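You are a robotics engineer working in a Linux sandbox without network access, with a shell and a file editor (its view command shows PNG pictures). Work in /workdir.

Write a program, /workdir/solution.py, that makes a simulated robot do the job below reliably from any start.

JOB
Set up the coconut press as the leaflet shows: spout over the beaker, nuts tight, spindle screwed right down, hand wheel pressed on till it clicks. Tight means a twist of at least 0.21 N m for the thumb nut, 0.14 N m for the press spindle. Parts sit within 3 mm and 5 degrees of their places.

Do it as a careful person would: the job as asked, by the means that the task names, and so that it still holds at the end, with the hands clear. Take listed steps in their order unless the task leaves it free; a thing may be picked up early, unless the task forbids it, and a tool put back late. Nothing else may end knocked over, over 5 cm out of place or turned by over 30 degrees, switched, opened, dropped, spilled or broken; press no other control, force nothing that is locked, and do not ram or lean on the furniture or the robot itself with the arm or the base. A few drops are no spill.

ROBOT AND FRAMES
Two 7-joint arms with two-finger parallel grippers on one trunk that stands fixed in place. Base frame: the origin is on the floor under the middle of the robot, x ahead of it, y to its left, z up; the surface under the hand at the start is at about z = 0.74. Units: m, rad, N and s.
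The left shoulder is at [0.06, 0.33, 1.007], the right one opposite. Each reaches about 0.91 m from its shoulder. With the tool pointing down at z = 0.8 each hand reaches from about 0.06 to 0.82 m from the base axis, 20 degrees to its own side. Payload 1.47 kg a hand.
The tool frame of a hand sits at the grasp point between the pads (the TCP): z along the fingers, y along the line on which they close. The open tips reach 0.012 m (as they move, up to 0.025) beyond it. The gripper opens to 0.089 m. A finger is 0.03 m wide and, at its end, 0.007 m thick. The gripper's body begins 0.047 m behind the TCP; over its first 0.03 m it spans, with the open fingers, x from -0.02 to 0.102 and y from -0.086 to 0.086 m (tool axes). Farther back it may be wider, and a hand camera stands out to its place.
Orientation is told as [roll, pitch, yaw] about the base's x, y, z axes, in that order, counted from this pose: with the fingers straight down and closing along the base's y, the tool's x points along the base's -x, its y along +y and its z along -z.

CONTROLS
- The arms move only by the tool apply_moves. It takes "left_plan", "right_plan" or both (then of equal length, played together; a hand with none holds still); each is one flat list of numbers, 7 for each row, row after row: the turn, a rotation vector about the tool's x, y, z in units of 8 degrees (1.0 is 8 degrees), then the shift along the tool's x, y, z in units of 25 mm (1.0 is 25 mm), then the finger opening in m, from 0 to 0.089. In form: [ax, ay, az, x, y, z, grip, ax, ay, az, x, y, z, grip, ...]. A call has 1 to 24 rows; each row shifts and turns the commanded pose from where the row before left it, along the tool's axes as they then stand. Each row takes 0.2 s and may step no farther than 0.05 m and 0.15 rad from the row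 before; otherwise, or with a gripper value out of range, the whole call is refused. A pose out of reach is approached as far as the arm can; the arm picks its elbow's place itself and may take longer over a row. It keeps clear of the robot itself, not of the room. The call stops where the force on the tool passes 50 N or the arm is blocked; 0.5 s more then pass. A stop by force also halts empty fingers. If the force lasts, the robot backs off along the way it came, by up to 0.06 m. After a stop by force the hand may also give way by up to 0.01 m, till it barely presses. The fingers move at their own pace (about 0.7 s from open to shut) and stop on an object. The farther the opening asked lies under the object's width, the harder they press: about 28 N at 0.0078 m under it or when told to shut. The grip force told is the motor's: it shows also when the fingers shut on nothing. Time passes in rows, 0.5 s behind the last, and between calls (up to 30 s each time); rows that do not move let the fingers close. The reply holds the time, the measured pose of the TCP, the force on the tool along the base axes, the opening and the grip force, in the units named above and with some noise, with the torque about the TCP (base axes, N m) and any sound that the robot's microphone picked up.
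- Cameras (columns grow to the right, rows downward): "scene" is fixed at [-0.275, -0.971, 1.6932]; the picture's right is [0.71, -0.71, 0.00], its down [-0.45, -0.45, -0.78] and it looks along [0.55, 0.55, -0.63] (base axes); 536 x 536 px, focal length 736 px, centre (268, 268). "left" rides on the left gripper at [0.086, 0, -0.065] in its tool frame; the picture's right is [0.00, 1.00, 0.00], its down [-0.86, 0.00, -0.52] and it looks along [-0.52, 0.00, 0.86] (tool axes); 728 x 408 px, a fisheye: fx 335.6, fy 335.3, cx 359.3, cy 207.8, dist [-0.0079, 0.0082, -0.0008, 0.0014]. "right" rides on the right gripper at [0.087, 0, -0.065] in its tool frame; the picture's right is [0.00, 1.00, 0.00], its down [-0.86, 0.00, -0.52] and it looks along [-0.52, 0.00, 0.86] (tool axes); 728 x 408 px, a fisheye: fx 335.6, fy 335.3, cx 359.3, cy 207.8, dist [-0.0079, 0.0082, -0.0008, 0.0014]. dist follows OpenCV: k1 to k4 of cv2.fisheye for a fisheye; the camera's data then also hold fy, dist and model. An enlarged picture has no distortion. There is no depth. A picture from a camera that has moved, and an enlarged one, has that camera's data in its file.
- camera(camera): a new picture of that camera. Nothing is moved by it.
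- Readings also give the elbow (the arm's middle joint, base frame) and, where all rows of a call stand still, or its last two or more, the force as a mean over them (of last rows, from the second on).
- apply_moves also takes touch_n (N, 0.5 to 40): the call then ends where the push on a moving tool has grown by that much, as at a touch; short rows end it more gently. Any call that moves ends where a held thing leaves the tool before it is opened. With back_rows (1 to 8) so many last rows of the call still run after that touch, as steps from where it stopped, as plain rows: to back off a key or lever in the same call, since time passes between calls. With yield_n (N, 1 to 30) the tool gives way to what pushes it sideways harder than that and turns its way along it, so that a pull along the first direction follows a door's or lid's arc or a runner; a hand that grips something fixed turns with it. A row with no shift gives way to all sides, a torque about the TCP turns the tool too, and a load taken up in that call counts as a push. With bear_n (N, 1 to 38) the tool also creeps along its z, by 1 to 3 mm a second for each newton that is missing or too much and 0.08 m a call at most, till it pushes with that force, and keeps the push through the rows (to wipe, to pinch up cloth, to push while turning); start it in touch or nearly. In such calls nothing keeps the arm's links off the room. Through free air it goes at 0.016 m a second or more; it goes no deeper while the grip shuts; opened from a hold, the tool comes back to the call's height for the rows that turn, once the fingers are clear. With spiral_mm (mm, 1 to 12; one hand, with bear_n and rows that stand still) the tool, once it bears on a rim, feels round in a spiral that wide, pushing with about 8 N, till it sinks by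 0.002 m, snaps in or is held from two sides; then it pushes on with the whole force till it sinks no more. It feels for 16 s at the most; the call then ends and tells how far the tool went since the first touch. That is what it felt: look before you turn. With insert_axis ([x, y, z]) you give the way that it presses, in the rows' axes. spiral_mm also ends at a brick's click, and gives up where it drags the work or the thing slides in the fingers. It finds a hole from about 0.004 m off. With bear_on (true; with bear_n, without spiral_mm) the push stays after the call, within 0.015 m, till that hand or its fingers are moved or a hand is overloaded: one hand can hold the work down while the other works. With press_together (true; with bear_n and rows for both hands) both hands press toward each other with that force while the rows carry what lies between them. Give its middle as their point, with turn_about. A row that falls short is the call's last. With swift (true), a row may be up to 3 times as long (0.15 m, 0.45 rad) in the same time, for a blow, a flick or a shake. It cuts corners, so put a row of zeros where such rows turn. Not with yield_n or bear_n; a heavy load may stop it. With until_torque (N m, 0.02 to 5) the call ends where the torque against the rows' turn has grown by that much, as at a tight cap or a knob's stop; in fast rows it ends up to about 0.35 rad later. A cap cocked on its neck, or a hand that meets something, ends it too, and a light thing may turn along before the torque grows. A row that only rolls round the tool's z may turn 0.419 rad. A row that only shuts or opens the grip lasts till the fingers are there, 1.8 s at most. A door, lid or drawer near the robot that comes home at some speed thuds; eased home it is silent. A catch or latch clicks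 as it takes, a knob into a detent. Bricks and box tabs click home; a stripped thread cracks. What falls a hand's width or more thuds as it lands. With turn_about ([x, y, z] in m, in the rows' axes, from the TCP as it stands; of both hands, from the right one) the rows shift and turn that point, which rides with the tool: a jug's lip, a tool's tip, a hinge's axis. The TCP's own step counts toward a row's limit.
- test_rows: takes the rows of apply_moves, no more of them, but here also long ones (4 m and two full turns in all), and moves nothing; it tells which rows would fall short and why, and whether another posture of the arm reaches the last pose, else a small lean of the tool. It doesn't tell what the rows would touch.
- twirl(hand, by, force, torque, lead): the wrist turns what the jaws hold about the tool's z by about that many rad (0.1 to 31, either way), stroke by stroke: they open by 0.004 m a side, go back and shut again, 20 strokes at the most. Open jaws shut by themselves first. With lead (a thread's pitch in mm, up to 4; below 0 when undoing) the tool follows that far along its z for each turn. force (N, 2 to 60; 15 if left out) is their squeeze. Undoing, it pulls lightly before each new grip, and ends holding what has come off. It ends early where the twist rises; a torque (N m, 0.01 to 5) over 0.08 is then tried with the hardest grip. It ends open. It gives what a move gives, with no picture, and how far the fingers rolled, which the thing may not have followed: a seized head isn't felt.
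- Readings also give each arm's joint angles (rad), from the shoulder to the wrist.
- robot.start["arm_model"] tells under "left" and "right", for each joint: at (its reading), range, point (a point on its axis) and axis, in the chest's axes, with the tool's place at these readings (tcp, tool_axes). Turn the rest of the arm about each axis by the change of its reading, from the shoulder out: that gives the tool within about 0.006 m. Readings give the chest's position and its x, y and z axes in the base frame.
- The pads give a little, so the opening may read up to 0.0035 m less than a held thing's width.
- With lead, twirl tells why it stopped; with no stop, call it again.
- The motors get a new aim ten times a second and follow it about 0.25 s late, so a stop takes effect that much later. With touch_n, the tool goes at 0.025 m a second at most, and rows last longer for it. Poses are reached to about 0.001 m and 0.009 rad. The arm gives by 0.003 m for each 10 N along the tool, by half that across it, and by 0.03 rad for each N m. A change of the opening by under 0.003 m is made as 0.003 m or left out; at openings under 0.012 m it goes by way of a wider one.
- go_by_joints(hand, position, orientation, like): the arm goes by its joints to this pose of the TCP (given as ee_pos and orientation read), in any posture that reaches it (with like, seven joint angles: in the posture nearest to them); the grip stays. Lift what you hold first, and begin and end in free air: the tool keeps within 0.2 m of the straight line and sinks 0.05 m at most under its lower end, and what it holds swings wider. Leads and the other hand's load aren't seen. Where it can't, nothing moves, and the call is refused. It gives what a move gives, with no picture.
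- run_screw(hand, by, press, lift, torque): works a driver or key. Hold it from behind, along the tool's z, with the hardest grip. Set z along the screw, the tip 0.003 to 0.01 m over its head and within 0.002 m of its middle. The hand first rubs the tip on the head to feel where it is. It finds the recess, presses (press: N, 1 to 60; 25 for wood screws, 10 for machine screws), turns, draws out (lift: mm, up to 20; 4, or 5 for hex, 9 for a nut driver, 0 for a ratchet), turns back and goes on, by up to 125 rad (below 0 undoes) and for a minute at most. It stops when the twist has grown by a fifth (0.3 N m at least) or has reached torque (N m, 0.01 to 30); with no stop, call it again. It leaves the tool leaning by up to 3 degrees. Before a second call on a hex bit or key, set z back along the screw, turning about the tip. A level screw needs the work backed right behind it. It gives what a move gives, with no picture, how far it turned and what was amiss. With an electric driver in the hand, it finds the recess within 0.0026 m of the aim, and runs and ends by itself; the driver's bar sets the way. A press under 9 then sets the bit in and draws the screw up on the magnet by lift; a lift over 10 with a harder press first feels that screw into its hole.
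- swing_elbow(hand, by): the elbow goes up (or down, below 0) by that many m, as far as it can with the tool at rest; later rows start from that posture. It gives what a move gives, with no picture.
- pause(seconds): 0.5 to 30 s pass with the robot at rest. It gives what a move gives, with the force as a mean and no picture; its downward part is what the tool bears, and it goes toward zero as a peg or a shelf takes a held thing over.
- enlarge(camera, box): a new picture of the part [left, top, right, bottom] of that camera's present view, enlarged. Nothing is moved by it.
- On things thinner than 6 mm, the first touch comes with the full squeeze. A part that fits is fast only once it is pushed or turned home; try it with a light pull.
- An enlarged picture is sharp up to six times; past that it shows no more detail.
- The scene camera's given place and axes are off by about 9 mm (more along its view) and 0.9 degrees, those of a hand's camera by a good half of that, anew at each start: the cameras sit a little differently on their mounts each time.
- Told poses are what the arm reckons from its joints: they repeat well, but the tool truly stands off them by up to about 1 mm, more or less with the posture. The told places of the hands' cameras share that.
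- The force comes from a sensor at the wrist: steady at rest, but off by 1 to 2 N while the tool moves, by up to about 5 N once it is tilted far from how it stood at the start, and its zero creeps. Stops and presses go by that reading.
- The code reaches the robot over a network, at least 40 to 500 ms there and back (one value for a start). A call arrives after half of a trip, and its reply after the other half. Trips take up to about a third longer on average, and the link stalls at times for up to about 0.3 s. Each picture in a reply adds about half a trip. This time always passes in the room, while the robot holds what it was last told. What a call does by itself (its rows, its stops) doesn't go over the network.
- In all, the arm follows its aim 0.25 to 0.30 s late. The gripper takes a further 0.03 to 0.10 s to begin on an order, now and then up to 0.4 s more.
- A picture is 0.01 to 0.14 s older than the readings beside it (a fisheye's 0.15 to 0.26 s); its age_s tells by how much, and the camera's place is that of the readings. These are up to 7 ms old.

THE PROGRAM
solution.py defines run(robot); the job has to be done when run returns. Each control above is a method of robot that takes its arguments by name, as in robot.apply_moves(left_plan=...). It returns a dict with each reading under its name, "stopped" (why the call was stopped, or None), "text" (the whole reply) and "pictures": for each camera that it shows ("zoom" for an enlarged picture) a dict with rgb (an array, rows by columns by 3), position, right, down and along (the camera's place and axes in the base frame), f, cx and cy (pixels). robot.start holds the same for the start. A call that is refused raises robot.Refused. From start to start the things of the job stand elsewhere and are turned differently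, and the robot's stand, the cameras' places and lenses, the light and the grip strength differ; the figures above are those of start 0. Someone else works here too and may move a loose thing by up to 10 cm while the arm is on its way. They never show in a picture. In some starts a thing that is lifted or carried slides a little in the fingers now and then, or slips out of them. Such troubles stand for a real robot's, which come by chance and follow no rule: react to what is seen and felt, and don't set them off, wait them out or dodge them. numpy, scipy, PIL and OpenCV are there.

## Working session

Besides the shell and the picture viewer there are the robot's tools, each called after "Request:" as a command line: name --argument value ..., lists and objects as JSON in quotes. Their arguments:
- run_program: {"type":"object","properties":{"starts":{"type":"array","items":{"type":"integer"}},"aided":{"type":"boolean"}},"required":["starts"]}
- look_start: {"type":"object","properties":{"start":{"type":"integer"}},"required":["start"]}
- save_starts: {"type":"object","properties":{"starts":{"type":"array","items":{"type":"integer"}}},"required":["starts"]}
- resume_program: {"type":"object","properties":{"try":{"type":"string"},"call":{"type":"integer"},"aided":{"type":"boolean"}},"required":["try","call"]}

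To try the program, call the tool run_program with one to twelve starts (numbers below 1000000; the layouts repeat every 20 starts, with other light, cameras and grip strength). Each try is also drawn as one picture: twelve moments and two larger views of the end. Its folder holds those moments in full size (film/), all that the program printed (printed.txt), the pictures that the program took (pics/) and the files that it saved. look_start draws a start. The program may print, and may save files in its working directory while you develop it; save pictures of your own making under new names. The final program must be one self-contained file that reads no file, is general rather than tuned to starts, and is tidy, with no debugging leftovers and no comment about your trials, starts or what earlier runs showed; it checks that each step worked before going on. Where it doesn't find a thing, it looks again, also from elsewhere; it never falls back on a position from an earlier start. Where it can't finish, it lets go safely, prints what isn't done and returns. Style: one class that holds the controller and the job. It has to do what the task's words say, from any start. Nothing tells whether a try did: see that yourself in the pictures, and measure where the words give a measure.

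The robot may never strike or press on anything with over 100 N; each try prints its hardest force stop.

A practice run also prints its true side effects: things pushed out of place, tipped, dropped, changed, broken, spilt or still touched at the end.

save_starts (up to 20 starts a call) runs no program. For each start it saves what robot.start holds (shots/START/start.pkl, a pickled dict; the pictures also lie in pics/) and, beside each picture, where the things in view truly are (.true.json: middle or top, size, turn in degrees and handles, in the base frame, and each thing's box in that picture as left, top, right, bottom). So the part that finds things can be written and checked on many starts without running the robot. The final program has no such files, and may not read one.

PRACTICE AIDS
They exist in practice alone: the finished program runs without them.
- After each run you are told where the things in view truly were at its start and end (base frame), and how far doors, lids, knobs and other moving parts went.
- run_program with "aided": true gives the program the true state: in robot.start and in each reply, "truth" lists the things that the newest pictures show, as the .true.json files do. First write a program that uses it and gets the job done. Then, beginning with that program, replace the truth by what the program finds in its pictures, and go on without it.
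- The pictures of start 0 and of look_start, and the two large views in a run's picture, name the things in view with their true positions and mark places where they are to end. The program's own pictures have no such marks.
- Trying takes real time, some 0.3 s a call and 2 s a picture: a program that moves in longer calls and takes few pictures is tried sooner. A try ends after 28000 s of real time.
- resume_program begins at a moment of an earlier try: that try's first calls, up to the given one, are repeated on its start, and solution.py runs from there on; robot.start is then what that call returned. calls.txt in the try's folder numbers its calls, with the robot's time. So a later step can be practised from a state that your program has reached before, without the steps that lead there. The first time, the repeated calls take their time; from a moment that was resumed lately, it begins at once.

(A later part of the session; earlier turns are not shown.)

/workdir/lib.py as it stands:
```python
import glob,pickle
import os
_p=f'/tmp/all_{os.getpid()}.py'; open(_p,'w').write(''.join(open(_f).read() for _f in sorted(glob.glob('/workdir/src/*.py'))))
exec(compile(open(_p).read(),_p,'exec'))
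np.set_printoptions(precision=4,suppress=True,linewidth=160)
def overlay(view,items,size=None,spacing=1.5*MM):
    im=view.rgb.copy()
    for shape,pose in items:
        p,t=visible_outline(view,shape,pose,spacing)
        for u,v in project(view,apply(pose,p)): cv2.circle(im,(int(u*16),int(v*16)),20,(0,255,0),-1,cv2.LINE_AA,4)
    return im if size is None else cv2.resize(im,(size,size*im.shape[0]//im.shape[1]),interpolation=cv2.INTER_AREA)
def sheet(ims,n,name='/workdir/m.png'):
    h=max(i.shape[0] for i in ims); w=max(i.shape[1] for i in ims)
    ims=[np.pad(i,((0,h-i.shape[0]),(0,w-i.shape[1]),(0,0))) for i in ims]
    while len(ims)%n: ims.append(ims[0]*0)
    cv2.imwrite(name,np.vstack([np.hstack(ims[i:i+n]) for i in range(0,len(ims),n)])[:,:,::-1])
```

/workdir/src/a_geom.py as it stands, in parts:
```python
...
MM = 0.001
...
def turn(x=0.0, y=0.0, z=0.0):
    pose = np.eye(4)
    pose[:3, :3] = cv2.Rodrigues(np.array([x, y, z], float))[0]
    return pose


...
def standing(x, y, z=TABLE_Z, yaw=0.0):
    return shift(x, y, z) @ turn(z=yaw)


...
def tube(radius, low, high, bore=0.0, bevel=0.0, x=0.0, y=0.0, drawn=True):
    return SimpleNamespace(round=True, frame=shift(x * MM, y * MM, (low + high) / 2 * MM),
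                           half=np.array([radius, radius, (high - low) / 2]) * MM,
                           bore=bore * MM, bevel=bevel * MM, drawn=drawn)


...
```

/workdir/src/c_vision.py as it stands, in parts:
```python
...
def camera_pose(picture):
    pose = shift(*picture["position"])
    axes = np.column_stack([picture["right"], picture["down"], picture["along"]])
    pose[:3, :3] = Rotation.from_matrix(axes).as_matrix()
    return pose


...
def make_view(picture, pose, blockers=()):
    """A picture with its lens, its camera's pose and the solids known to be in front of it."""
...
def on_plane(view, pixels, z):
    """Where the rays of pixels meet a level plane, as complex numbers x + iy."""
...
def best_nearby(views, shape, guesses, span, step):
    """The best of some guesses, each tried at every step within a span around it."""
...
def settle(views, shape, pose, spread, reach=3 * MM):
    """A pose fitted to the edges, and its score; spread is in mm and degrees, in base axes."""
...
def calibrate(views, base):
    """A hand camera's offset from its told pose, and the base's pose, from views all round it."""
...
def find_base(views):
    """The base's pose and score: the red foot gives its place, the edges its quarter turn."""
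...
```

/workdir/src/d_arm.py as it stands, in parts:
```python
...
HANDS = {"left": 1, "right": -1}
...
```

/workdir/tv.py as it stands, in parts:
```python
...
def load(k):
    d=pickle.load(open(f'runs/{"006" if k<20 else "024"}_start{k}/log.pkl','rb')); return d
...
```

View /workdir/runs/052_start264/film.png

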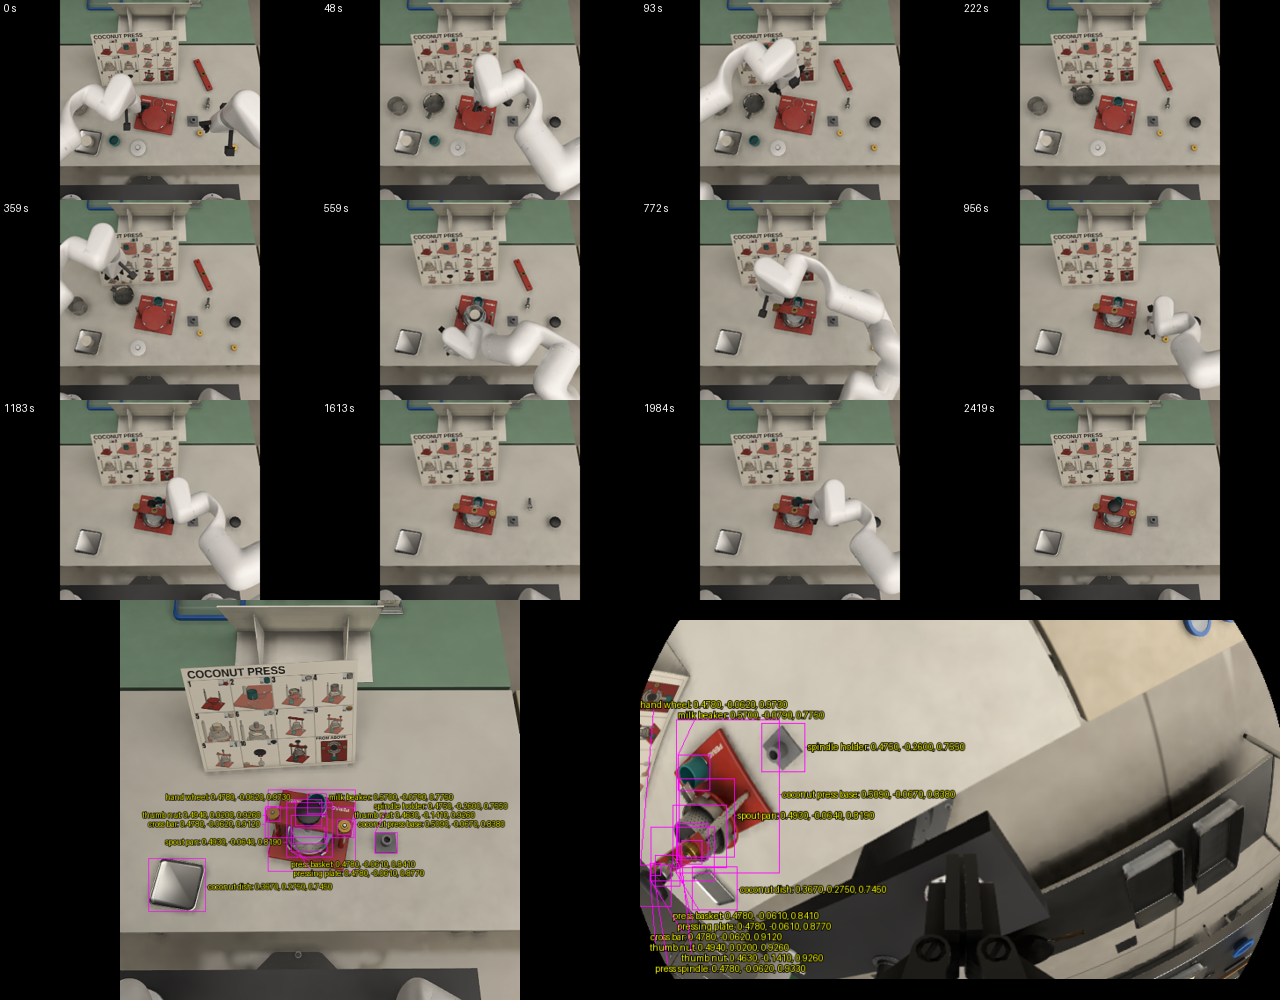

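```bash
cd /workdir && cat > cs.py <<'E'
import sys
L=[l.split() for l in open(f'runs/{sys.argv[1]}/calls.txt') if l[0].isdigit()]
a,b=int(sys.argv[2]),int(sys.argv[3]); out=[]; t0=0; pic=0
for l in L:
    n,t,k=int(l[0]),float(l[1]),l[3]
    if k in('enlarge','camera'): pic+=1
    if a<=n<=b:
        if k in('enlarge','camera'): out.append(f'[#{n} t{t:.0f} {k[0]}{pic}]')
        elif k=='apply_moves': out.append(f'{t-t0:.1f}')
        elif k!='pause': out.append(k[:2])
    t0=t
print(' '.join(out))
E
python3 cs.py 052_start264 400 1400 | cut -c1-5000; ls runs/052_start264/pics | grep png | tr '\n' ' ' | cut -c1-300
```

```text
4.0 1.0 3.2 1.0 1.2 4.3 1.0 3.2 1.0 1.0 1.0 1.0 1.0 0.9 2.9 [#416 t772 e73] 3.6 5.5 4.0 2.4 [#422 t789 e74] 4.0 [#425 t794 e75] 1.2 1.4 1.4 3.0 1.2 2.8 3.0 2.6 go 2.4 1.0 1.2 [#439 t820 c76] 2.7 1.0 [#443 t825 c77] 1.1 2.6 [#447 t830 c78] 1.3 3.7 go 2.6 1.0 [#454 t840 c79] 2.7 1.0 [#458 t845 c80] 2.7 1.0 [#462 t850 c81] 4.3 3.8 go 5.2 1.2 [#469 t866 e82] 5.5 2.8 1.0 [#474 t877 e83] 3.1 4.2 [#478 t885 c84] 1.1 4.2 [#482 t892 c85] 1.1 5.4 2.6 [#487 t902 c86] 6.4 5.4 2.6 [#492 t917 e87] 1.1 5.4 2.8 [#497 t928 e88] 6.9 5.0 2.8 [#502 t944 e89] 4.0 [#505 t948 e90] 2.2 1.2 1.2 2.1 1.3 2.7 2.7 2.5 go 2.6 1.0 1.1 [#519 t971 c91] 2.7 1.0 [#523 t976 c92] 1.1 2.6 [#527 t981 c93] 1.3 3.8 go 2.3 1.0 [#534 t991 c94] 1.1 2.6 [#538 t996 c95] 1.1 2.6 [#542 t1001 c96] 4.5 3.8 go 5.5 3.4 1.0 [#550 t1021 e97] 5.6 2.7 1.0 [#555 t1032 e98] 3.0 4.2 [#559 t1040 c99] 4.3 1.0 [#563 t1046 c100] 1.1 5.4 2.6 [#568 t1056 c101] 10.3 2.2 1.0 [#573 t1071 e102] 5.5 2.8 1.0 [#578 t1082 e103] 5.9 4.6 2.8 [#583 t1096 e104] 3.9 [#586 t1101 e105] 1.6 1.2 1.2 5.0 [#592 t1111 c106] 1.6 [#595 t1114 c107] 1.5 1.9 1.1 1.0 [#601 t1120 e108] 1.3 1.5 1.2 1.0 2.8 [#608 t1129 e109] 1.2 5.4 1.5 1.4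 [#614 t1140 e110] 1.2 5.4 2.8 [#619 t1150 e111] 3.7 4.4 1.0 [#624 t1160 e112] 4.2 [#627 t1166 e113] 1.2 1.0 1.0 1.9 1.0 0.9 1.0 1.0 1.0 1.0 1.0 1.0 1.0 1.0 1.0 1.0 1.0 1.0 1.0 1.0 1.0 1.0 1.0 1.4 1.0 1.0 1.1 1.0 1.0 1.0 1.0 1.4 1.0 1.0 0.9 1.0 1.0 1.0 1.4 1.0 1.0 1.0 1.0 1.0 1.0 1.0 1.0 1.0 1.0 1.0 1.0 1.0 0.9 1.5 1.0 0.9 1.0 1.0 1.4 1.0 1.0 1.0 1.0 1.4 1.0 1.0 1.0 1.0 1.4 1.0 1.0 1.0 1.0 1.4 1.0 1.0 1.2 1.0 1.4 1.0 1.0 1.0 1.0 1.0 1.0 0.9 1.0 1.0 1.5 0.9 1.0 1.0 1.0 1.0 1.0 1.0 1.0 1.0 1.0 1.0 1.0 1.0 1.0 1.4 1.0 1.0 1.0 1.0 1.4 1.0 0.9 1.0 1.0 1.5 1.0 0.9 1.0 1.0 1.5 0.9 1.0 1.0 1.0 1.0 1.0 1.0 1.0 1.0 1.0 1.0 1.0 1.0 1.0 0.9 1.0 1.0 1.0 1.0 1.4 1.0 1.0 1.2 1.0 1.0 1.0 1.0 1.0 1.0 1.0 0.9 1.0 1.0 1.1 1.0 1.0 1.0 1.2 1.0 1.0 1.0 1.0 1.2 1.0 1.4 1.0 0.9 1.0 1.0 1.0 1.0 1.0 1.2 1.0 1.4 1.0 1.0 1.0 1.0 1.0 1.0 1.0 1.2 0.9 1.5 1.0 0.9 1.1 0.9 1.4 1.0 1.0 1.0 1.0 1.4 1.0 1.0 1.0 1.0 1.0 1.0 1.0 1.2 1.0 1.0 1.0 1.0 0.9 1.0 1.5 1.0 1.0 0.9 1.0 1.5 0.9 1.0 1.0 1.0 1.0 1.0 1.0 1.0 1.0 1.4 1.0 1.0 1.2 1.0 1.0 1.0 1.0 0.9 1.0 1.0 1.0 1.0 1.0 1.0 1.4 1.0 1.0 1.2 1.0 1.4 1.0 1.0 1.0 1.0 1.0 1.0 1.0 0.9 1.0 1.5 1.0 0.9 1.0 1.0 1.0 1.0 1.0 1.0 1.0 1.0 1.0 1.0 1.2 0.9 1.0 1.0 1.0 1.0 1.0 1.0 1.0 1.0 1.2 1.0 1.0 1.0 1.0 1.0 0.9 1.5 0.9 1.0 1.0 1.0 1.4 1.1 1.0 1.2 1.1 1.0 1.0 1.0 1.2 1.0 1.0 1.0 0.9 1.0 1.0 1.8 1.0 1.0 1.0 1.0 1.4 1.0 1.0 1.0 1.0 1.0 1.0 1.0 1.0 1.0 1.0 1.0 1.0 1.0 1.0 1.4 1.0 1.0 1.2 1.0 1.4 1.0 1.0 1.2 1.0 1.0 1.0 1.0 0.9 1.0 1.5 0.9 1.0 1.0 1.0 1.0 1.0 1.0 1.4 1.0 1.4 1.0 1.0 1.4 1.0 1.0 1.0 0.9 1.0 1.0 1.5 1.0 0.9 1.0 1.0 1.0 1.0 1.0 1.0 1.0 1.0 1.0 1.0 1.2 1.0 1.4 1.0 2.8 1.4 4.0 go 2.6 1.0 1.2 [#1011 t1574 c114] 2.7 1.0 [#1015 t1579 c115] 1.1 2.6 [#1019 t1584 c116] 1.3 3.8 go 2.6 1.0 [#1026 t1594 c117] 2.7 1.0 [#1030 t1599 c118] 1.1 2.6 [#1034 t1604 c119] 4.2 3.8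 go 5.4 5.4 1.3 1.1 [#1043 t1627 e120] 5.8 2.8 0.9 [#1048 t1638 e121] 3.6 5.0 1.0 [#1053 t1649 e122] 4.2 [#1056 t1654 e123] 1.1 1.4 1.2 1.0 1.2 1.0 1.0 1.2 1.0 1.2 1.0 1.2 1.2 1.0 1.2 0.9 1.0 1.2 1.0 1.2 1.0 1.0 1.2 1.0 1.2 1.0 1.0 1.2 1.0 1.2 1.0 1.0 1.1 1.0 1.2 1.0 1.0 1.2 1.0 1.2 1.0 1.2 1.2 1.0 1.2 1.0 1.2 1.2 1.0 1.1 1.0 1.0 1.2 1.0 1.2 1.0 1.0 1.2 1.0 1.2 1.0 1.2 1.2 0.9 1.2 1.0 1.0 1.2 1.4 1.2 1.0 1.2 1.2 1.0 1.2 1.0 1.0 1.2 0.9 1.2 1.0 1.0 1.2 1.0 1.2 1.0 1.0 1.2 1.0 1.2 1.0 1.2 1.2 1.0 1.1 1.1 1.0 1.2 1.0 1.2 1.0 1.0 1.2 1.0 1.2 1.0 1.0 1.2 1.0 1.2 1.0 1.0 1.2 1.4 1.2 1.0 0.9 1.2 1.0 1.2 1.0 1.0 1.2 1.0 1.2 1.0 1.2 1.2 1.0 1.2 1.0 0.9 1.2 1.0 1.2 1.0 1.0 1.2 1.0 1.2 1.0 1.0 1.2 1.0 1.1 1.0 1.0 1.2 1.0 1.3 1.0 1.0 1.2 1.0 1.2 1.0 1.2 1.2 1.0 1.2 0.9 1.0 1.2 1.0 1.2 1.0 1.2 1.2 1.0 1.2 1.0 1.2 1.2 0.9 1.3 0.9 1.0 1.2 1.0 1.2 1.0 1.0 1.2 1.0 1.2 1.0 1.2 1.2 0.9 1.4 1.0 1.0 1.2 1.0 1.2 0.9 1.0 1.2 1.0 1.2 1.0 1.0 1.2 1.0 1.2 1.0 1.0 1.2 1.4 1.2 1.0 1.0 1.2 1.0 1.2 1.0 1.2 1.2 0.9 1.3 0.9 1.0 1.2 1.0 1.2 1.0 1.4 1.2 1.0 1.2 1.0 1.2 1.2 0.9 1.2 1.0 1.0 1.2 1.0 1.2 1.0 1.0 1.2 1.0 1.2 1.0 1.0 1.1 1.0 1.2 1.0 1.0 1.2 1.0 1.2 1.0 1.2 1.2 1.0 1.2 1.0 1.3 1.2 1.0 1.2 1.0 1.0 1.2 1.0 1.2 1.0 1.0 1.2 1.0 1.2 1.0 1.0 1.1 1.0 1.2 1.0 1.4 1.2 1.0 1.2 1.0 1.2 1.2 1.0 1.2 1.0 1.0 1.2 1.0 1.2 0.9 1.0 1.2 1.4 1.2 1.0 1.0 1.2 1.0 1.2 1.0 1.4 1.2 1.0 1.2 1.0 1.0 1.1 1.0 1.2 1.0 1.0 1.2 1.0 1.2 1.0 1.0 1.2 1.0 1.2 1.0 1.0 1.1 1.0 1.2 1.0 1.0 1.2 1.0 1.2 1.0 1.2 1.3 1.0 1.2 1.0 1.2 1.4 1.0
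000_left.png 000_right.png 000_scene.png 010_left.png 015_left.png 020_left.png 029_right.png 033_right.png 038_right.png 043_zoom.png 048_zoom.png 053_zoom.png 058_zoom.png 070_zoom.png 075_zoom.png 080_zoom.png 085_zoom.png 098_zoom.png 102_zoom.png 1074_right.png 1078_right.png 1082_right.png 108
```

```bash
cd /workdir && cat > pm.py <<'E'
import sys,glob,cv2,numpy as np
fs=sorted([f for f in glob.glob(f'runs/{sys.argv[1]}/pics/*.png') if '/000_' not in f],key=lambda f:int(f.split('/')[-1].split('_')[0]))
ims=[]
for k in map(int,sys.argv[2:]):
    im=cv2.imread(fs[k-1]); s=330/max(im.shape[:2]); im=cv2.resize(im,None,fx=s,fy=s,interpolation=cv2.INTER_AREA)
    im=np.pad(im,((0,330-im.shape[0]),(0,330-im.shape[1]),(0,0))); cv2.putText(im,str(k),(5,22),0,.7,(0,255,255),2); ims.append(im)
while len(ims)%4: ims.append(ims[0]*0)
cv2.imwrite('m.png',np.vstack([np.hstack(ims[i:i+4]) for i in range(0,len(ims),4)]))
E
python3 pm.py 052_start264 106 107 108 109 110 111 112 113 120 121 122 123; python3 cs.py 052_start264 1390 1600 | cut -c1-1500
```

```text
1.0 1.2 1.0 1.2 1.3 1.0 1.2 1.0 1.2 1.4 1.0 1.2 1.0 1.2 1.0 1.0 1.0 0.9 2.8 [#1410 t2042 e124] 1.2 5.2 1.2 [#1415 t2051 e125] 1.1 3.8 [#1419 t2057 e126] 5.8 2.0 2.8 [#1424 t2069 e127] 4.4 [#1427 t2074 e128] 1.5 1.1 1.4 4.0 2.8 1.2 2.8 2.8 2.4 1.1 [#1439 t2096 e129] 1.2 3.8 [#1443 t2102 e130] 8.5 2.4 1.0 [#1448 t2115 c131] 1.1 4.2 [#1452 t2122 c132] 1.0 4.3 [#1456 t2128 c133] 7.0 1.0 [#1460 t2137 e134] 3.9 1.0 [#1464 t2143 e135] 4.0 5.6 0.7 go 3.9 1.1 [#1472 t2160 e136] 1.2 5.4 2.8 [#1477 t2171 e137] 5.9 5.4 1.2 go 1.2 5.4 1.6 3.2 [#1487 t2197 e138] 4.6 [#1490 t2203 e139] 1.6 1.2 1.4 6.4 2.8 [#1497 t2218 e140] 2.0 [#1500 t2221 e141] 1.6 2.2 1.0 2.8 [#1506 t2229 e142] 2.8 1.2 5.4 3.6 [#1512 t2243 e143] 4.6 [#1515 t2249 e144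] 1.5 1.2 4.8 1.0 3.3 1.0 1.0 6.4 1.4 3.2 1.0 1.0 5.4 1.0 3.2 1.0 1.2 6.4 1.4 3.4 1.0 1.2 6.0 1.0 3.4 0.9 1.0 5.2 1.0 3.2 1.0 1.0 3.7 1.0 2.3 1.0 1.0 1.0 1.0 1.0 1.2 2.8 [#1559 t2342 e145] 3.5 5.4 3.0 2.9 [#1565 t2358 e146] 4.2 [#1568 t2363 e147] 1.8 1.1 1.3 6.7 1.4 1.0 [#1576 t2377 e148] 1.9 [#1579 t2380 e149] 1.5 2.5 1.0 2.8 [#1585 t2389 e150] 2.0 1.0 1.0 4.6 1.5 2.1 2.6 3.1 2.8 2.8 1.0 4.2 go
```

View /workdir/m.png

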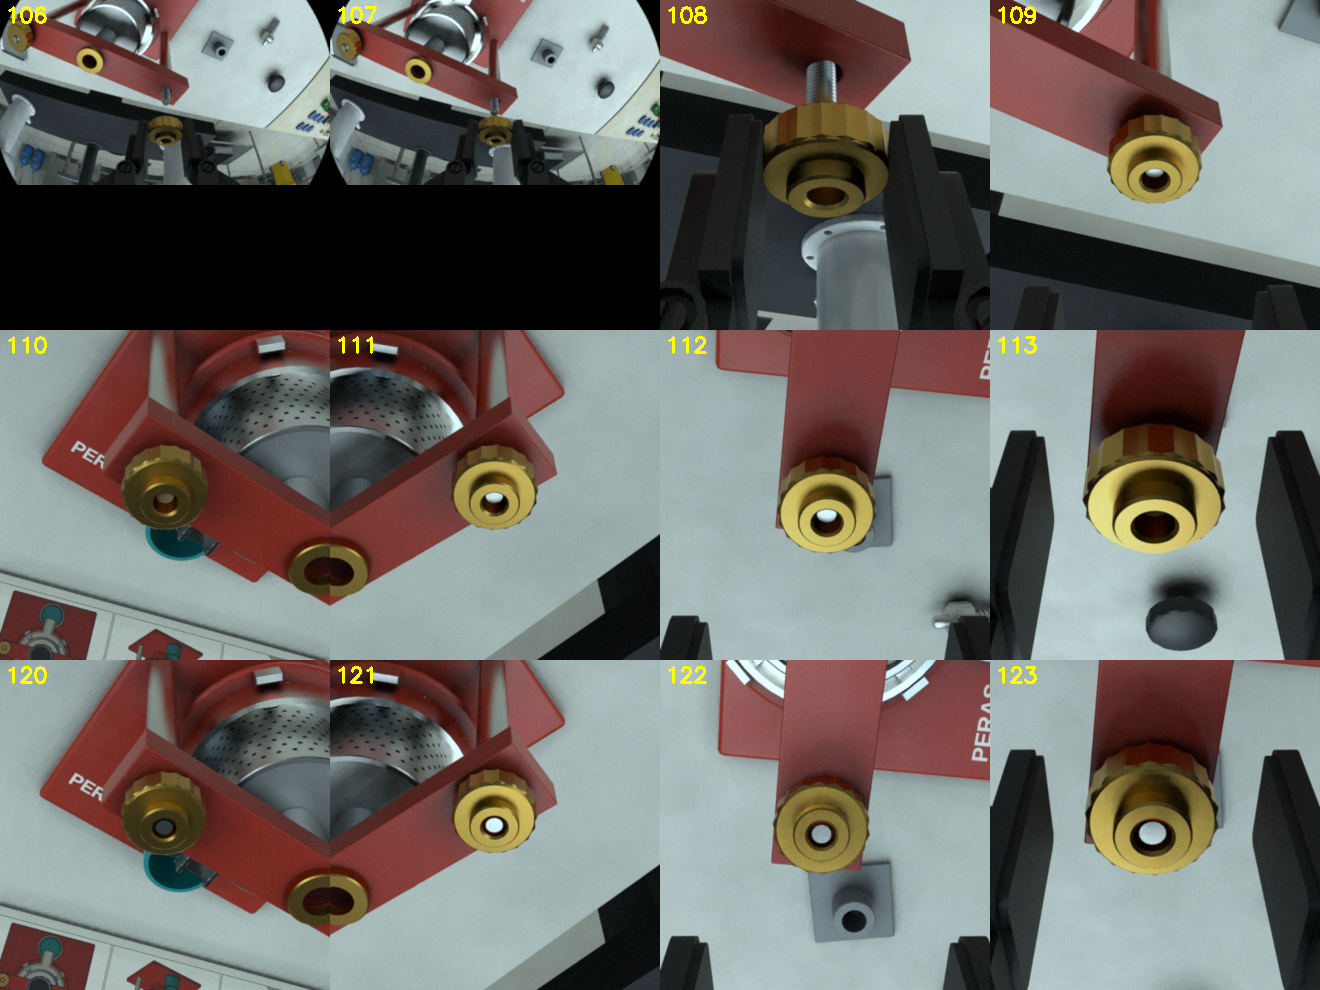

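```bash
cd /workdir && python3 pm.py 052_start264 74 75 87 88 89 90 102 103 104 105 73 150
```

```text
(no output)
```

View /workdir/m.png

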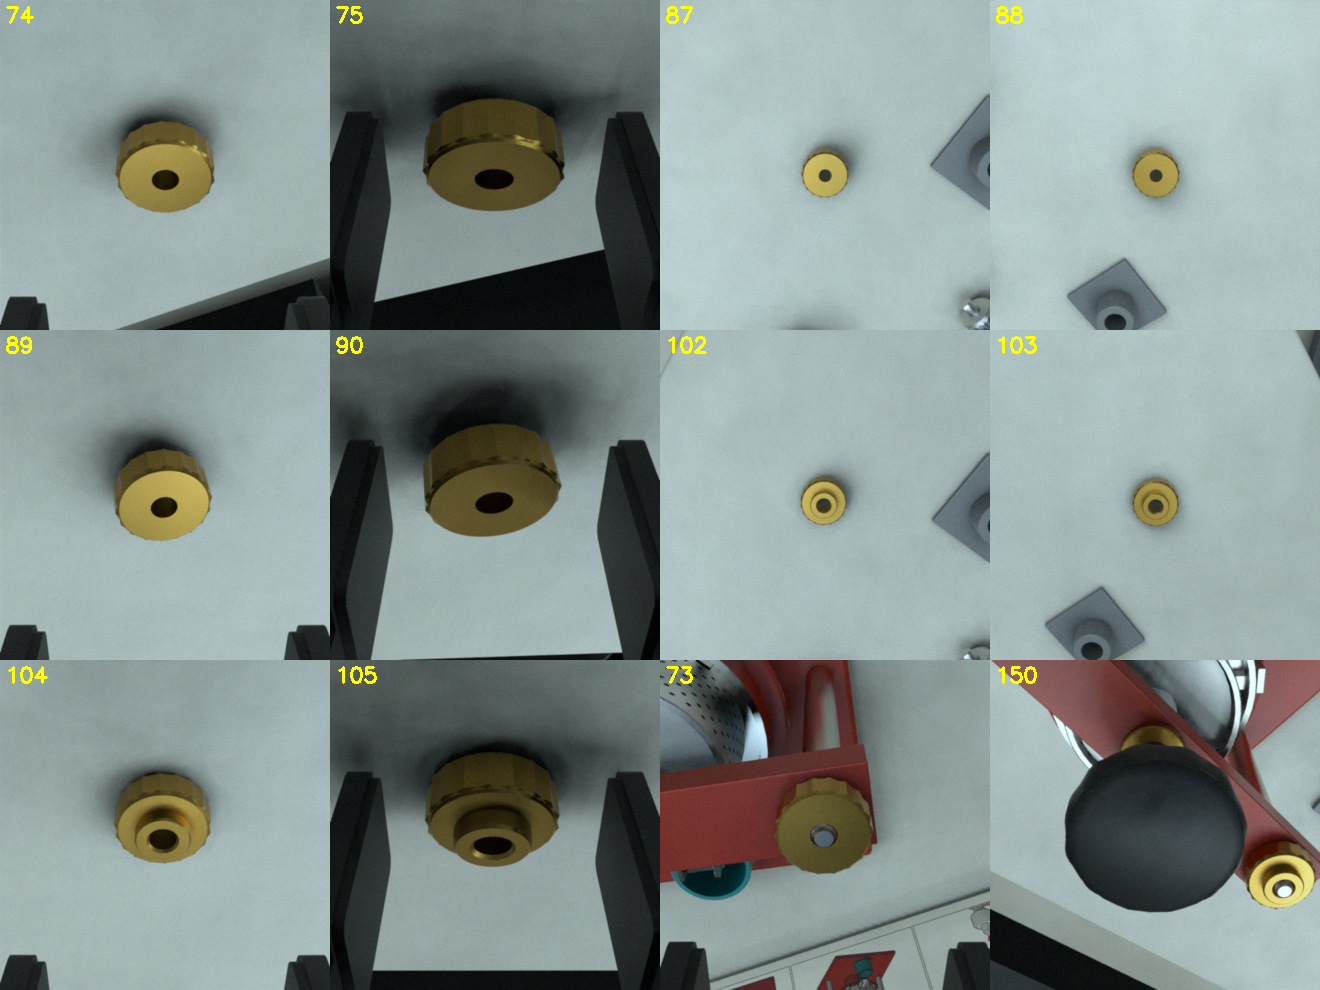

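```bash
cd /workdir && grep -H "Trouble with" runs/0{39,4?,52}*/printed.txt | grep -v "not where" | sed 's/printed.txt:Trouble with the//; s/runs.//; s/: stopped.*left the tool.*//' | awk -F/ '{a[$1]=a[$1]","$2} END{for(k in a) print k a[k]}' | sort | cut -c1-200
```

```text
039_start200, bar: the fingers didn't get around the bar., spindle: the spindle is tight but not down., spindle: the spindle lies where no hand can take it., spindle: the spindle lies where no hand ca
039_start202, beaker
039_start203, spindle: the spindle is tight but not down., spindle: the spindle lies where no hand can take it., spindle: the spindle lies where no hand can take it., spindle: the spindle lies where n
039_start206, spindle: the spindle doesn't come up with the fingers.
039_start207, spindle: the spindle is tight but not down., spindle: the spindle lies where no hand can take it., spindle: the spindle lies where no hand can take it., spindle: the spindle lies where n
040_start207, pan
040_start211, cake: the cake doesn't come up with the fingers.
040_start214, bar, bar, first nut, wheel
040_start219, wheel
041_start220, pan, second nut
041_start227, plate, second nut, second nut, spindle
041_start231, second nut, second nut
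046_start223, survey: the cake was not found.
047_start5, bar
048_start230, plate, first nut
048_start233, second nut, second nut
048_start236, spindle: the fingers didn't get around the spindle.
048_start238, second nut, wheel
048_start239, wheel
048_start240, spindle
049_start244, spindle, spindle
049_start247, basket
049_start250, wheel
049_start251, plate
049_start252, bar, second nut
052_start256, second nut
052_start257, cake
052_start258, beaker: the fingers didn't get around the beaker., pan, first nut
052_start259, pan: the fingers didn't get around the pan., bar
052_start260, pan: the fingers didn't get around the pan.
052_start264, pan, second nut, second nut, second nut: the second nut doesn't get tight.
```

```bash
cd /workdir && ls runs/052_start264/film; cat > nutends.py <<'E'
import sys,glob,json,cv2,numpy as np
from lib import *
from PIL import Image
# the last close pictures, before the wheel, that show each stud
def views(run):
    fs=sorted([f for f in glob.glob(f'runs/{run}/pics/*.png') if '/000_' not in f],key=lambda f:int(f.split('/')[-1].split('_')[0]))
    return fs
ims=[]
for run in sys.argv[1:]:
    got=0
    for f in views(run)[::-1][:30]:
        im=cv2.imread(f); h,s,v=cv2.split(cv2.cvtColor(cv2.GaussianBlur(im,(0,0),2),cv2.COLOR_BGR2HSV))
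        m=np.uint8((abs(h.astype(int)-22)<9)&(s>90)); m=cv2.morphologyEx(m,cv2.MORPH_OPEN,np.ones((5,5)))
        n,_,st,c=cv2.connectedComponentsWithStats(m); k=[i for i in range(1,n) if st[i,4]>(2500 if 'zoom' in f else 500)]
        if len(k)>=3:
            row=[]
            for i in sorted(k,key=lambda i:-st[i,4])[:3]:
                r=int(max(st[i,2:4])*1.3); row.append(cv2.resize(cv2.getRectSubPix(im,(r,r),tuple(c[i])),(130,130)))
            row=np.hstack(row); cv2.putText(row,run,(3,14),0,.5,(255,255,0),1); ims.append(np.pad(row[:,:,::-1],((3,3),(6,6),(0,0)))); got=1; break
    if not got: print('none',run)
sheet(ims,3)
E
python3 nutends.py 040_start214 041_start220 041_start227 041_start231 048_start230 048_start233 048_start238 049_start252 052_start256 052_start258 052_start264
```

```text
00_0s.png
01_48s.png
02_93s.png
03_222s.png
04_359s.png
05_559s.png
06_772s.png
07_956s.png
08_1183s.png
09_1613s.png
10_1984s.png
11_2419s.png
none 048_start233
none 052_start256
none 052_start264
```

View /workdir/m.png

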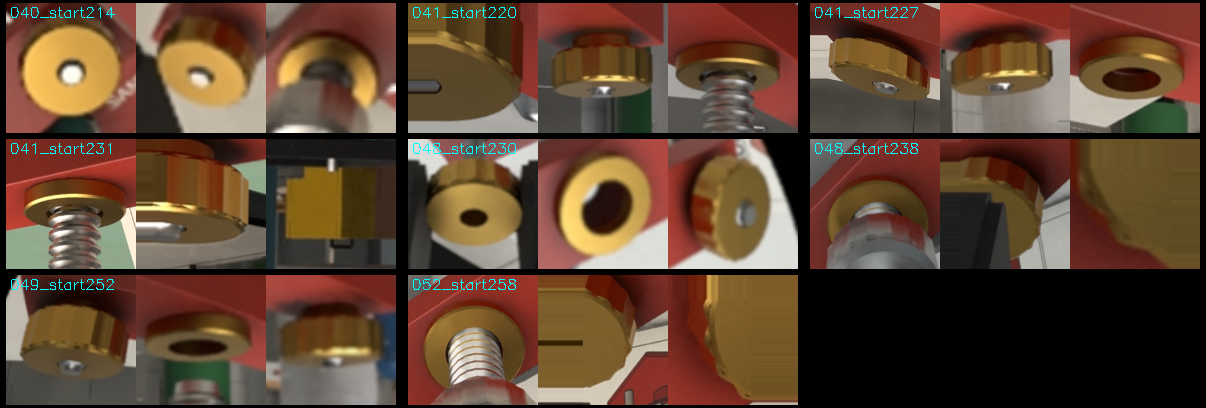

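```bash
cd /workdir && cat > nutends.py <<'E'
import sys,glob,cv2,numpy as np
# the picture that follows each long stretch of strokes, and the last one
ims=[]
for run in sys.argv[1:]:
    fs=sorted([f for f in glob.glob(f'runs/{run}/pics/*.png') if '/000_' not in f],key=lambda f:int(f.split('/')[-1].split('_')[0]))
    L=[l.split() for l in open(f'runs/{run}/calls.txt') if l[0].isdigit()]
    P=[int(l[0]) for l in L if l[3] in('enlarge','camera')]
    ks=[i for i in range(1,len(P)) if P[i]-P[i-1]>25]
    row=[cv2.resize(cv2.imread(fs[k]),(150,150),interpolation=cv2.INTER_AREA) for k in (ks[0],ks[-2])]
    row=np.hstack(row); cv2.putText(row,f'{run} {len(ks)}',(3,14),0,.5,(255,255,0),1); ims.append(np.pad(row,((3,3),(6,6),(0,0))))
while len(ims)%4: ims.append(ims[0]*0)
cv2.imwrite('m.png',np.vstack([np.hstack(ims[i:i+4]) for i in range(0,len(ims),4)]))
E
python3 nutends.py 040_start214 041_start220 041_start227 041_start231 048_start230 048_start233 048_start238 049_start252 052_start256 052_start258 052_start264; cat dev_tip.py | head -60; cat dev_up.py | head -40
```

```text
def run(robot,_run=run):
    bs=C_.best_spin; keep=PARTS['bar'].spins
    def best_spin(j,name,pose,hand,grasp):
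        PARTS['bar'].spins=keep if j.in_press(name,pose) else []
        try: return bs(j,name,pose,hand,grasp)
        finally: PARTS['bar'].spins=keep
    C_.best_spin=best_spin
    global RELAY_COST; RELAY_COST=20
    fit=C_.fit; C_.fit=lambda j,n: fit(j,n) if n=='bar' else None
    _run(robot)


def run(robot):
    spy=Spy(robot); spy.job=j=CoconutPress(spy)
    rng=np.random.default_rng(int(np.sum(robot.start['pictures']['left']['rgb'],dtype=np.int64)))
    try:
        j.get_ready(); n='spindle'
        j.fit('bar'); j.place(n); say('FOUND',FOUND); FOUND.clear()
        base=j.poses['base']
        for where in ('foot','table'):
            places=[]
            if where=='foot': places=[base@shift(x*MM,y*MM,.014) for x,y in rng.permutation([(70,-90),(-70,-90),(55,-110),(-55,-110),(80,-70),(-80,-70)])]
            else: places=[standing(*p[:2,3]) for p in list(j.free_places(n,j.poses[n]))[::8]]
            for p in places:
                m=j.best_move(n,j.poses[n],raised(p,3*MM),{})
                if np.isfinite(m.cost): break
            else: say('no way',where); continue
            j.pick(n,m); j.measure_hold(j.look(j.carried(j.tool))); 
            goal=p@m.give@inverse(j.load.hold); j.travel(lifted(raised(goal,.01))); j.move(raised(goal,.008),raised(goal,-MM),step=2*MM,touch_n=2); j.release(); j.rest()
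            say('STOOD',where,p[:3,3]*1000)
            for d in (.0,.06):
                a=rng.uniform(0,6.28); j.poses[n]=shift(d*np.cos(a),d*np.sin(a),.1)@p
                j.find_again(n); say('FOUND',np.round(FOUND,2).tolist()); FOUND.clear()
        j.place(n)
    except Exception: say(traceback.format_exc()); print(traceback.format_exc()[-300:])
    pickle.dump(SNAP,open('snap.pkl','wb'))
```

View /workdir/m.png

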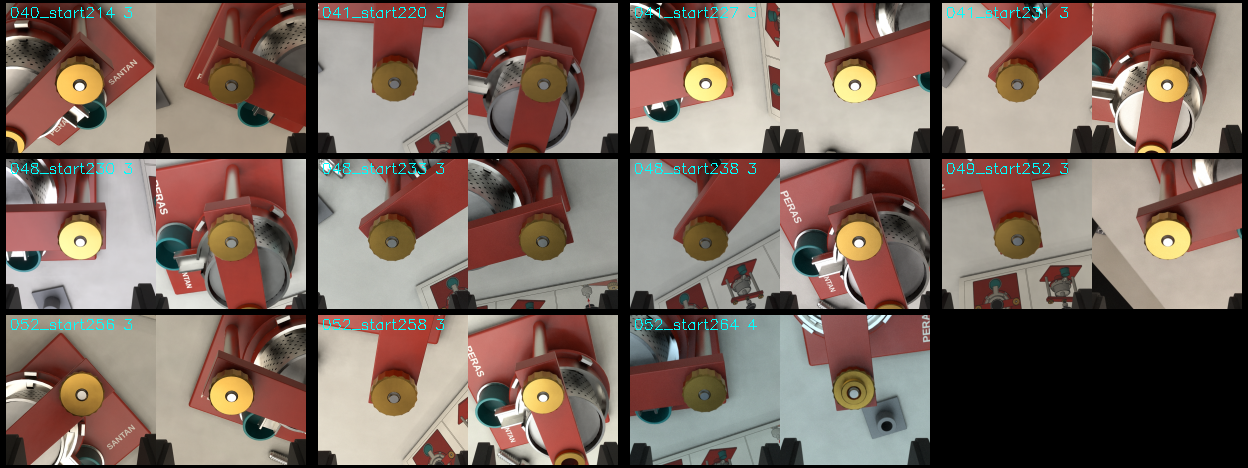

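```bash
cd /workdir && cat > ru.py <<'E'
from lib import *
import json
from PIL import Image
class Plain:
    """a run without snap.pkl; the camera corrections are worked out again"""
    def __init__(s,name):
        s.dir=f'/workdir/runs/{name}'
        s.fs=sorted([f for f in glob.glob(s.dir+'/pics/*.png') if '/000_' not in f],key=lambda f:int(f.split('/')[-1].split('_')[0]))
        c=f'/tmp/corr_{name}.pkl'
        if os.path.exists(c): s.corr,s.base=pickle.load(open(c,'rb')); return
        s.corr={h:np.eye(4) for h in HANDS}
        base,_=find_base([s.view(k,'left') for k in range(1,7)])
        for h,ks in (('right',range(7,11)),('left',range(11,15))):
            s.corr[h],base,sc=calibrate([s.view(k,h) for k in ks],base); print(h,sc)
        s.base=base; pickle.dump((s.corr,base),open(c,'wb'))
    def view(s,k,hand):
        f=s.fs[k-1]; p=json.load(open(f[:-4]+'.json')); p['rgb']=np.array(Image.open(f).convert('RGB'))
        return make_view(p,camera_pose(p)@s.corr[hand])
E
cat > nf.py <<'E'
from ru import *
r=Plain('052_start264')
def nut(R=14.4,lo=4,rc=9,bore=4.3,bev=0,b2=4.3,H=16): return [tube(R,lo,H,bore=bore,bevel=bev),tube(rc,0,lo,bore=b2)]
ims=[]
for ks,flip in (((104,105),1),((74,75),0),((102,103),1)):
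    V=[r.view(k,'right') for k in ks]; c=on_plane(V[0],np.array([V[0].rgb.shape[1::-1]])*np.array([[.5,.51]]),.748)[0]
    g=standing(c.real,c.imag,.756 if flip else .74)@turn(x=np.pi*flip)
    res=[]
    for lo,rc in itertools.product((4,4.5,5,5.5,6),(7.5,7.8,8,8.3,9)):
        S=nut(lo=lo,rc=rc); p=best_nearby(V,S,[g],4*MM,MM); f=[settle([v],S,p,(3,3,2,0,0,0)) for v in V]
        res.append((np.mean([x[1] for x in f]),lo,rc,f))
    res.sort(key=lambda x:-x[0]); print(ks,[(round(a,2),b,c,round(f[0][0][2,3]*1000-740,1)) for a,b,c,f in res[:6]])
    _,lo,rc,f=res[0]; ims+=[overlay(v,[(nut(lo=lo,rc=rc),x[0])],420,MM) for v,x in zip(V,f)]
sheet(ims,3)
E
python3 nf.py; cat dev_drop.py
```

```text
right 0.5488850746662334
left 0.6408841290229859
(104, 105) [(np.float64(0.66), 4.5, 9, np.float64(16.4)), (np.float64(0.62), 4, 9, np.float64(16.4)), (np.float64(0.6), 5, 9, np.float64(17.0)), (np.float64(0.59), 4.5, 8, np.float64(16.9)), (np.float64(0.58), 4.5, 8.3, np.float64(16.8)), (np.float64(0.58), 5, 8.3, np.float64(17.2))]
(74, 75) [(np.float64(0.74), 5, 8, np.float64(1.6)), (np.float64(0.74), 5, 7.8, np.float64(1.6)), (np.float64(0.74), 5, 8.3, np.float64(1.6)), (np.float64(0.74), 5, 7.5, np.float64(1.6)), (np.float64(0.73), 5.5, 7.8, np.float64(1.5)), (np.float64(0.73), 5.5, 7.5, np.float64(1.5))]
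(102, 103) [(np.float64(0.66), 5, 9, np.float64(18.1)), (np.float64(0.66), 4.5, 9, np.float64(18.5)), (np.float64(0.65), 5.5, 9, np.float64(17.7)), (np.float64(0.65), 5, 8, np.float64(18.0)), (np.float64(0.65), 4, 8.3, np.float64(16.9)), (np.float64(0.65), 4.5, 8.3, np.float64(16.8))]


def run(robot,_run=run):
    rng=np.random.default_rng(int(abs(sum(robot.start['left_ee_pos'])+sum(robot.start['right_ee_pos']))*1e4)+int(robot.start['pictures']['left']['f']*100))
    names=['beaker','pan','basket','cake','plate','plate','bar','first nut','second nut','spindle','spindle','wheel','wheel']
    todo=set(rng.choice(names,3)); say('DROPS',todo); print('drops',*todo)
    travel,go=C_.travel,C_.go
    def travel2(j,goal):
        j.cut=j.load and j.load.name in todo and apart(goal@j.load.hold,j.seat(j.load.name))<.01 and (goal,rng.uniform(.01,.09))
        try: travel(j,goal)
        finally: j.cut=None
    def go2(j,*w,**k):
        if getattr(j,'cut',None) and w and apart(w[-1],j.cut[0])<j.cut[1]:
            i=[apart(p,j.cut[0])<j.cut[1] for p in w].index(True); go(j,*w[:max(i,1)]); n=j.load.name
            todo.discard(n); say('DROP',n,((j.tool@j.load.hold)-j.seat(n))[:3,3]*1000); j.set_grip(min(OPEN,j.load.grasp.width+.02)); raise Trouble('test drop')
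        go(j,*w,**k)
    C_.travel,C_.go=travel2,go2
    global ATTEMPTS; ATTEMPTS=4
    _run(robot)
```

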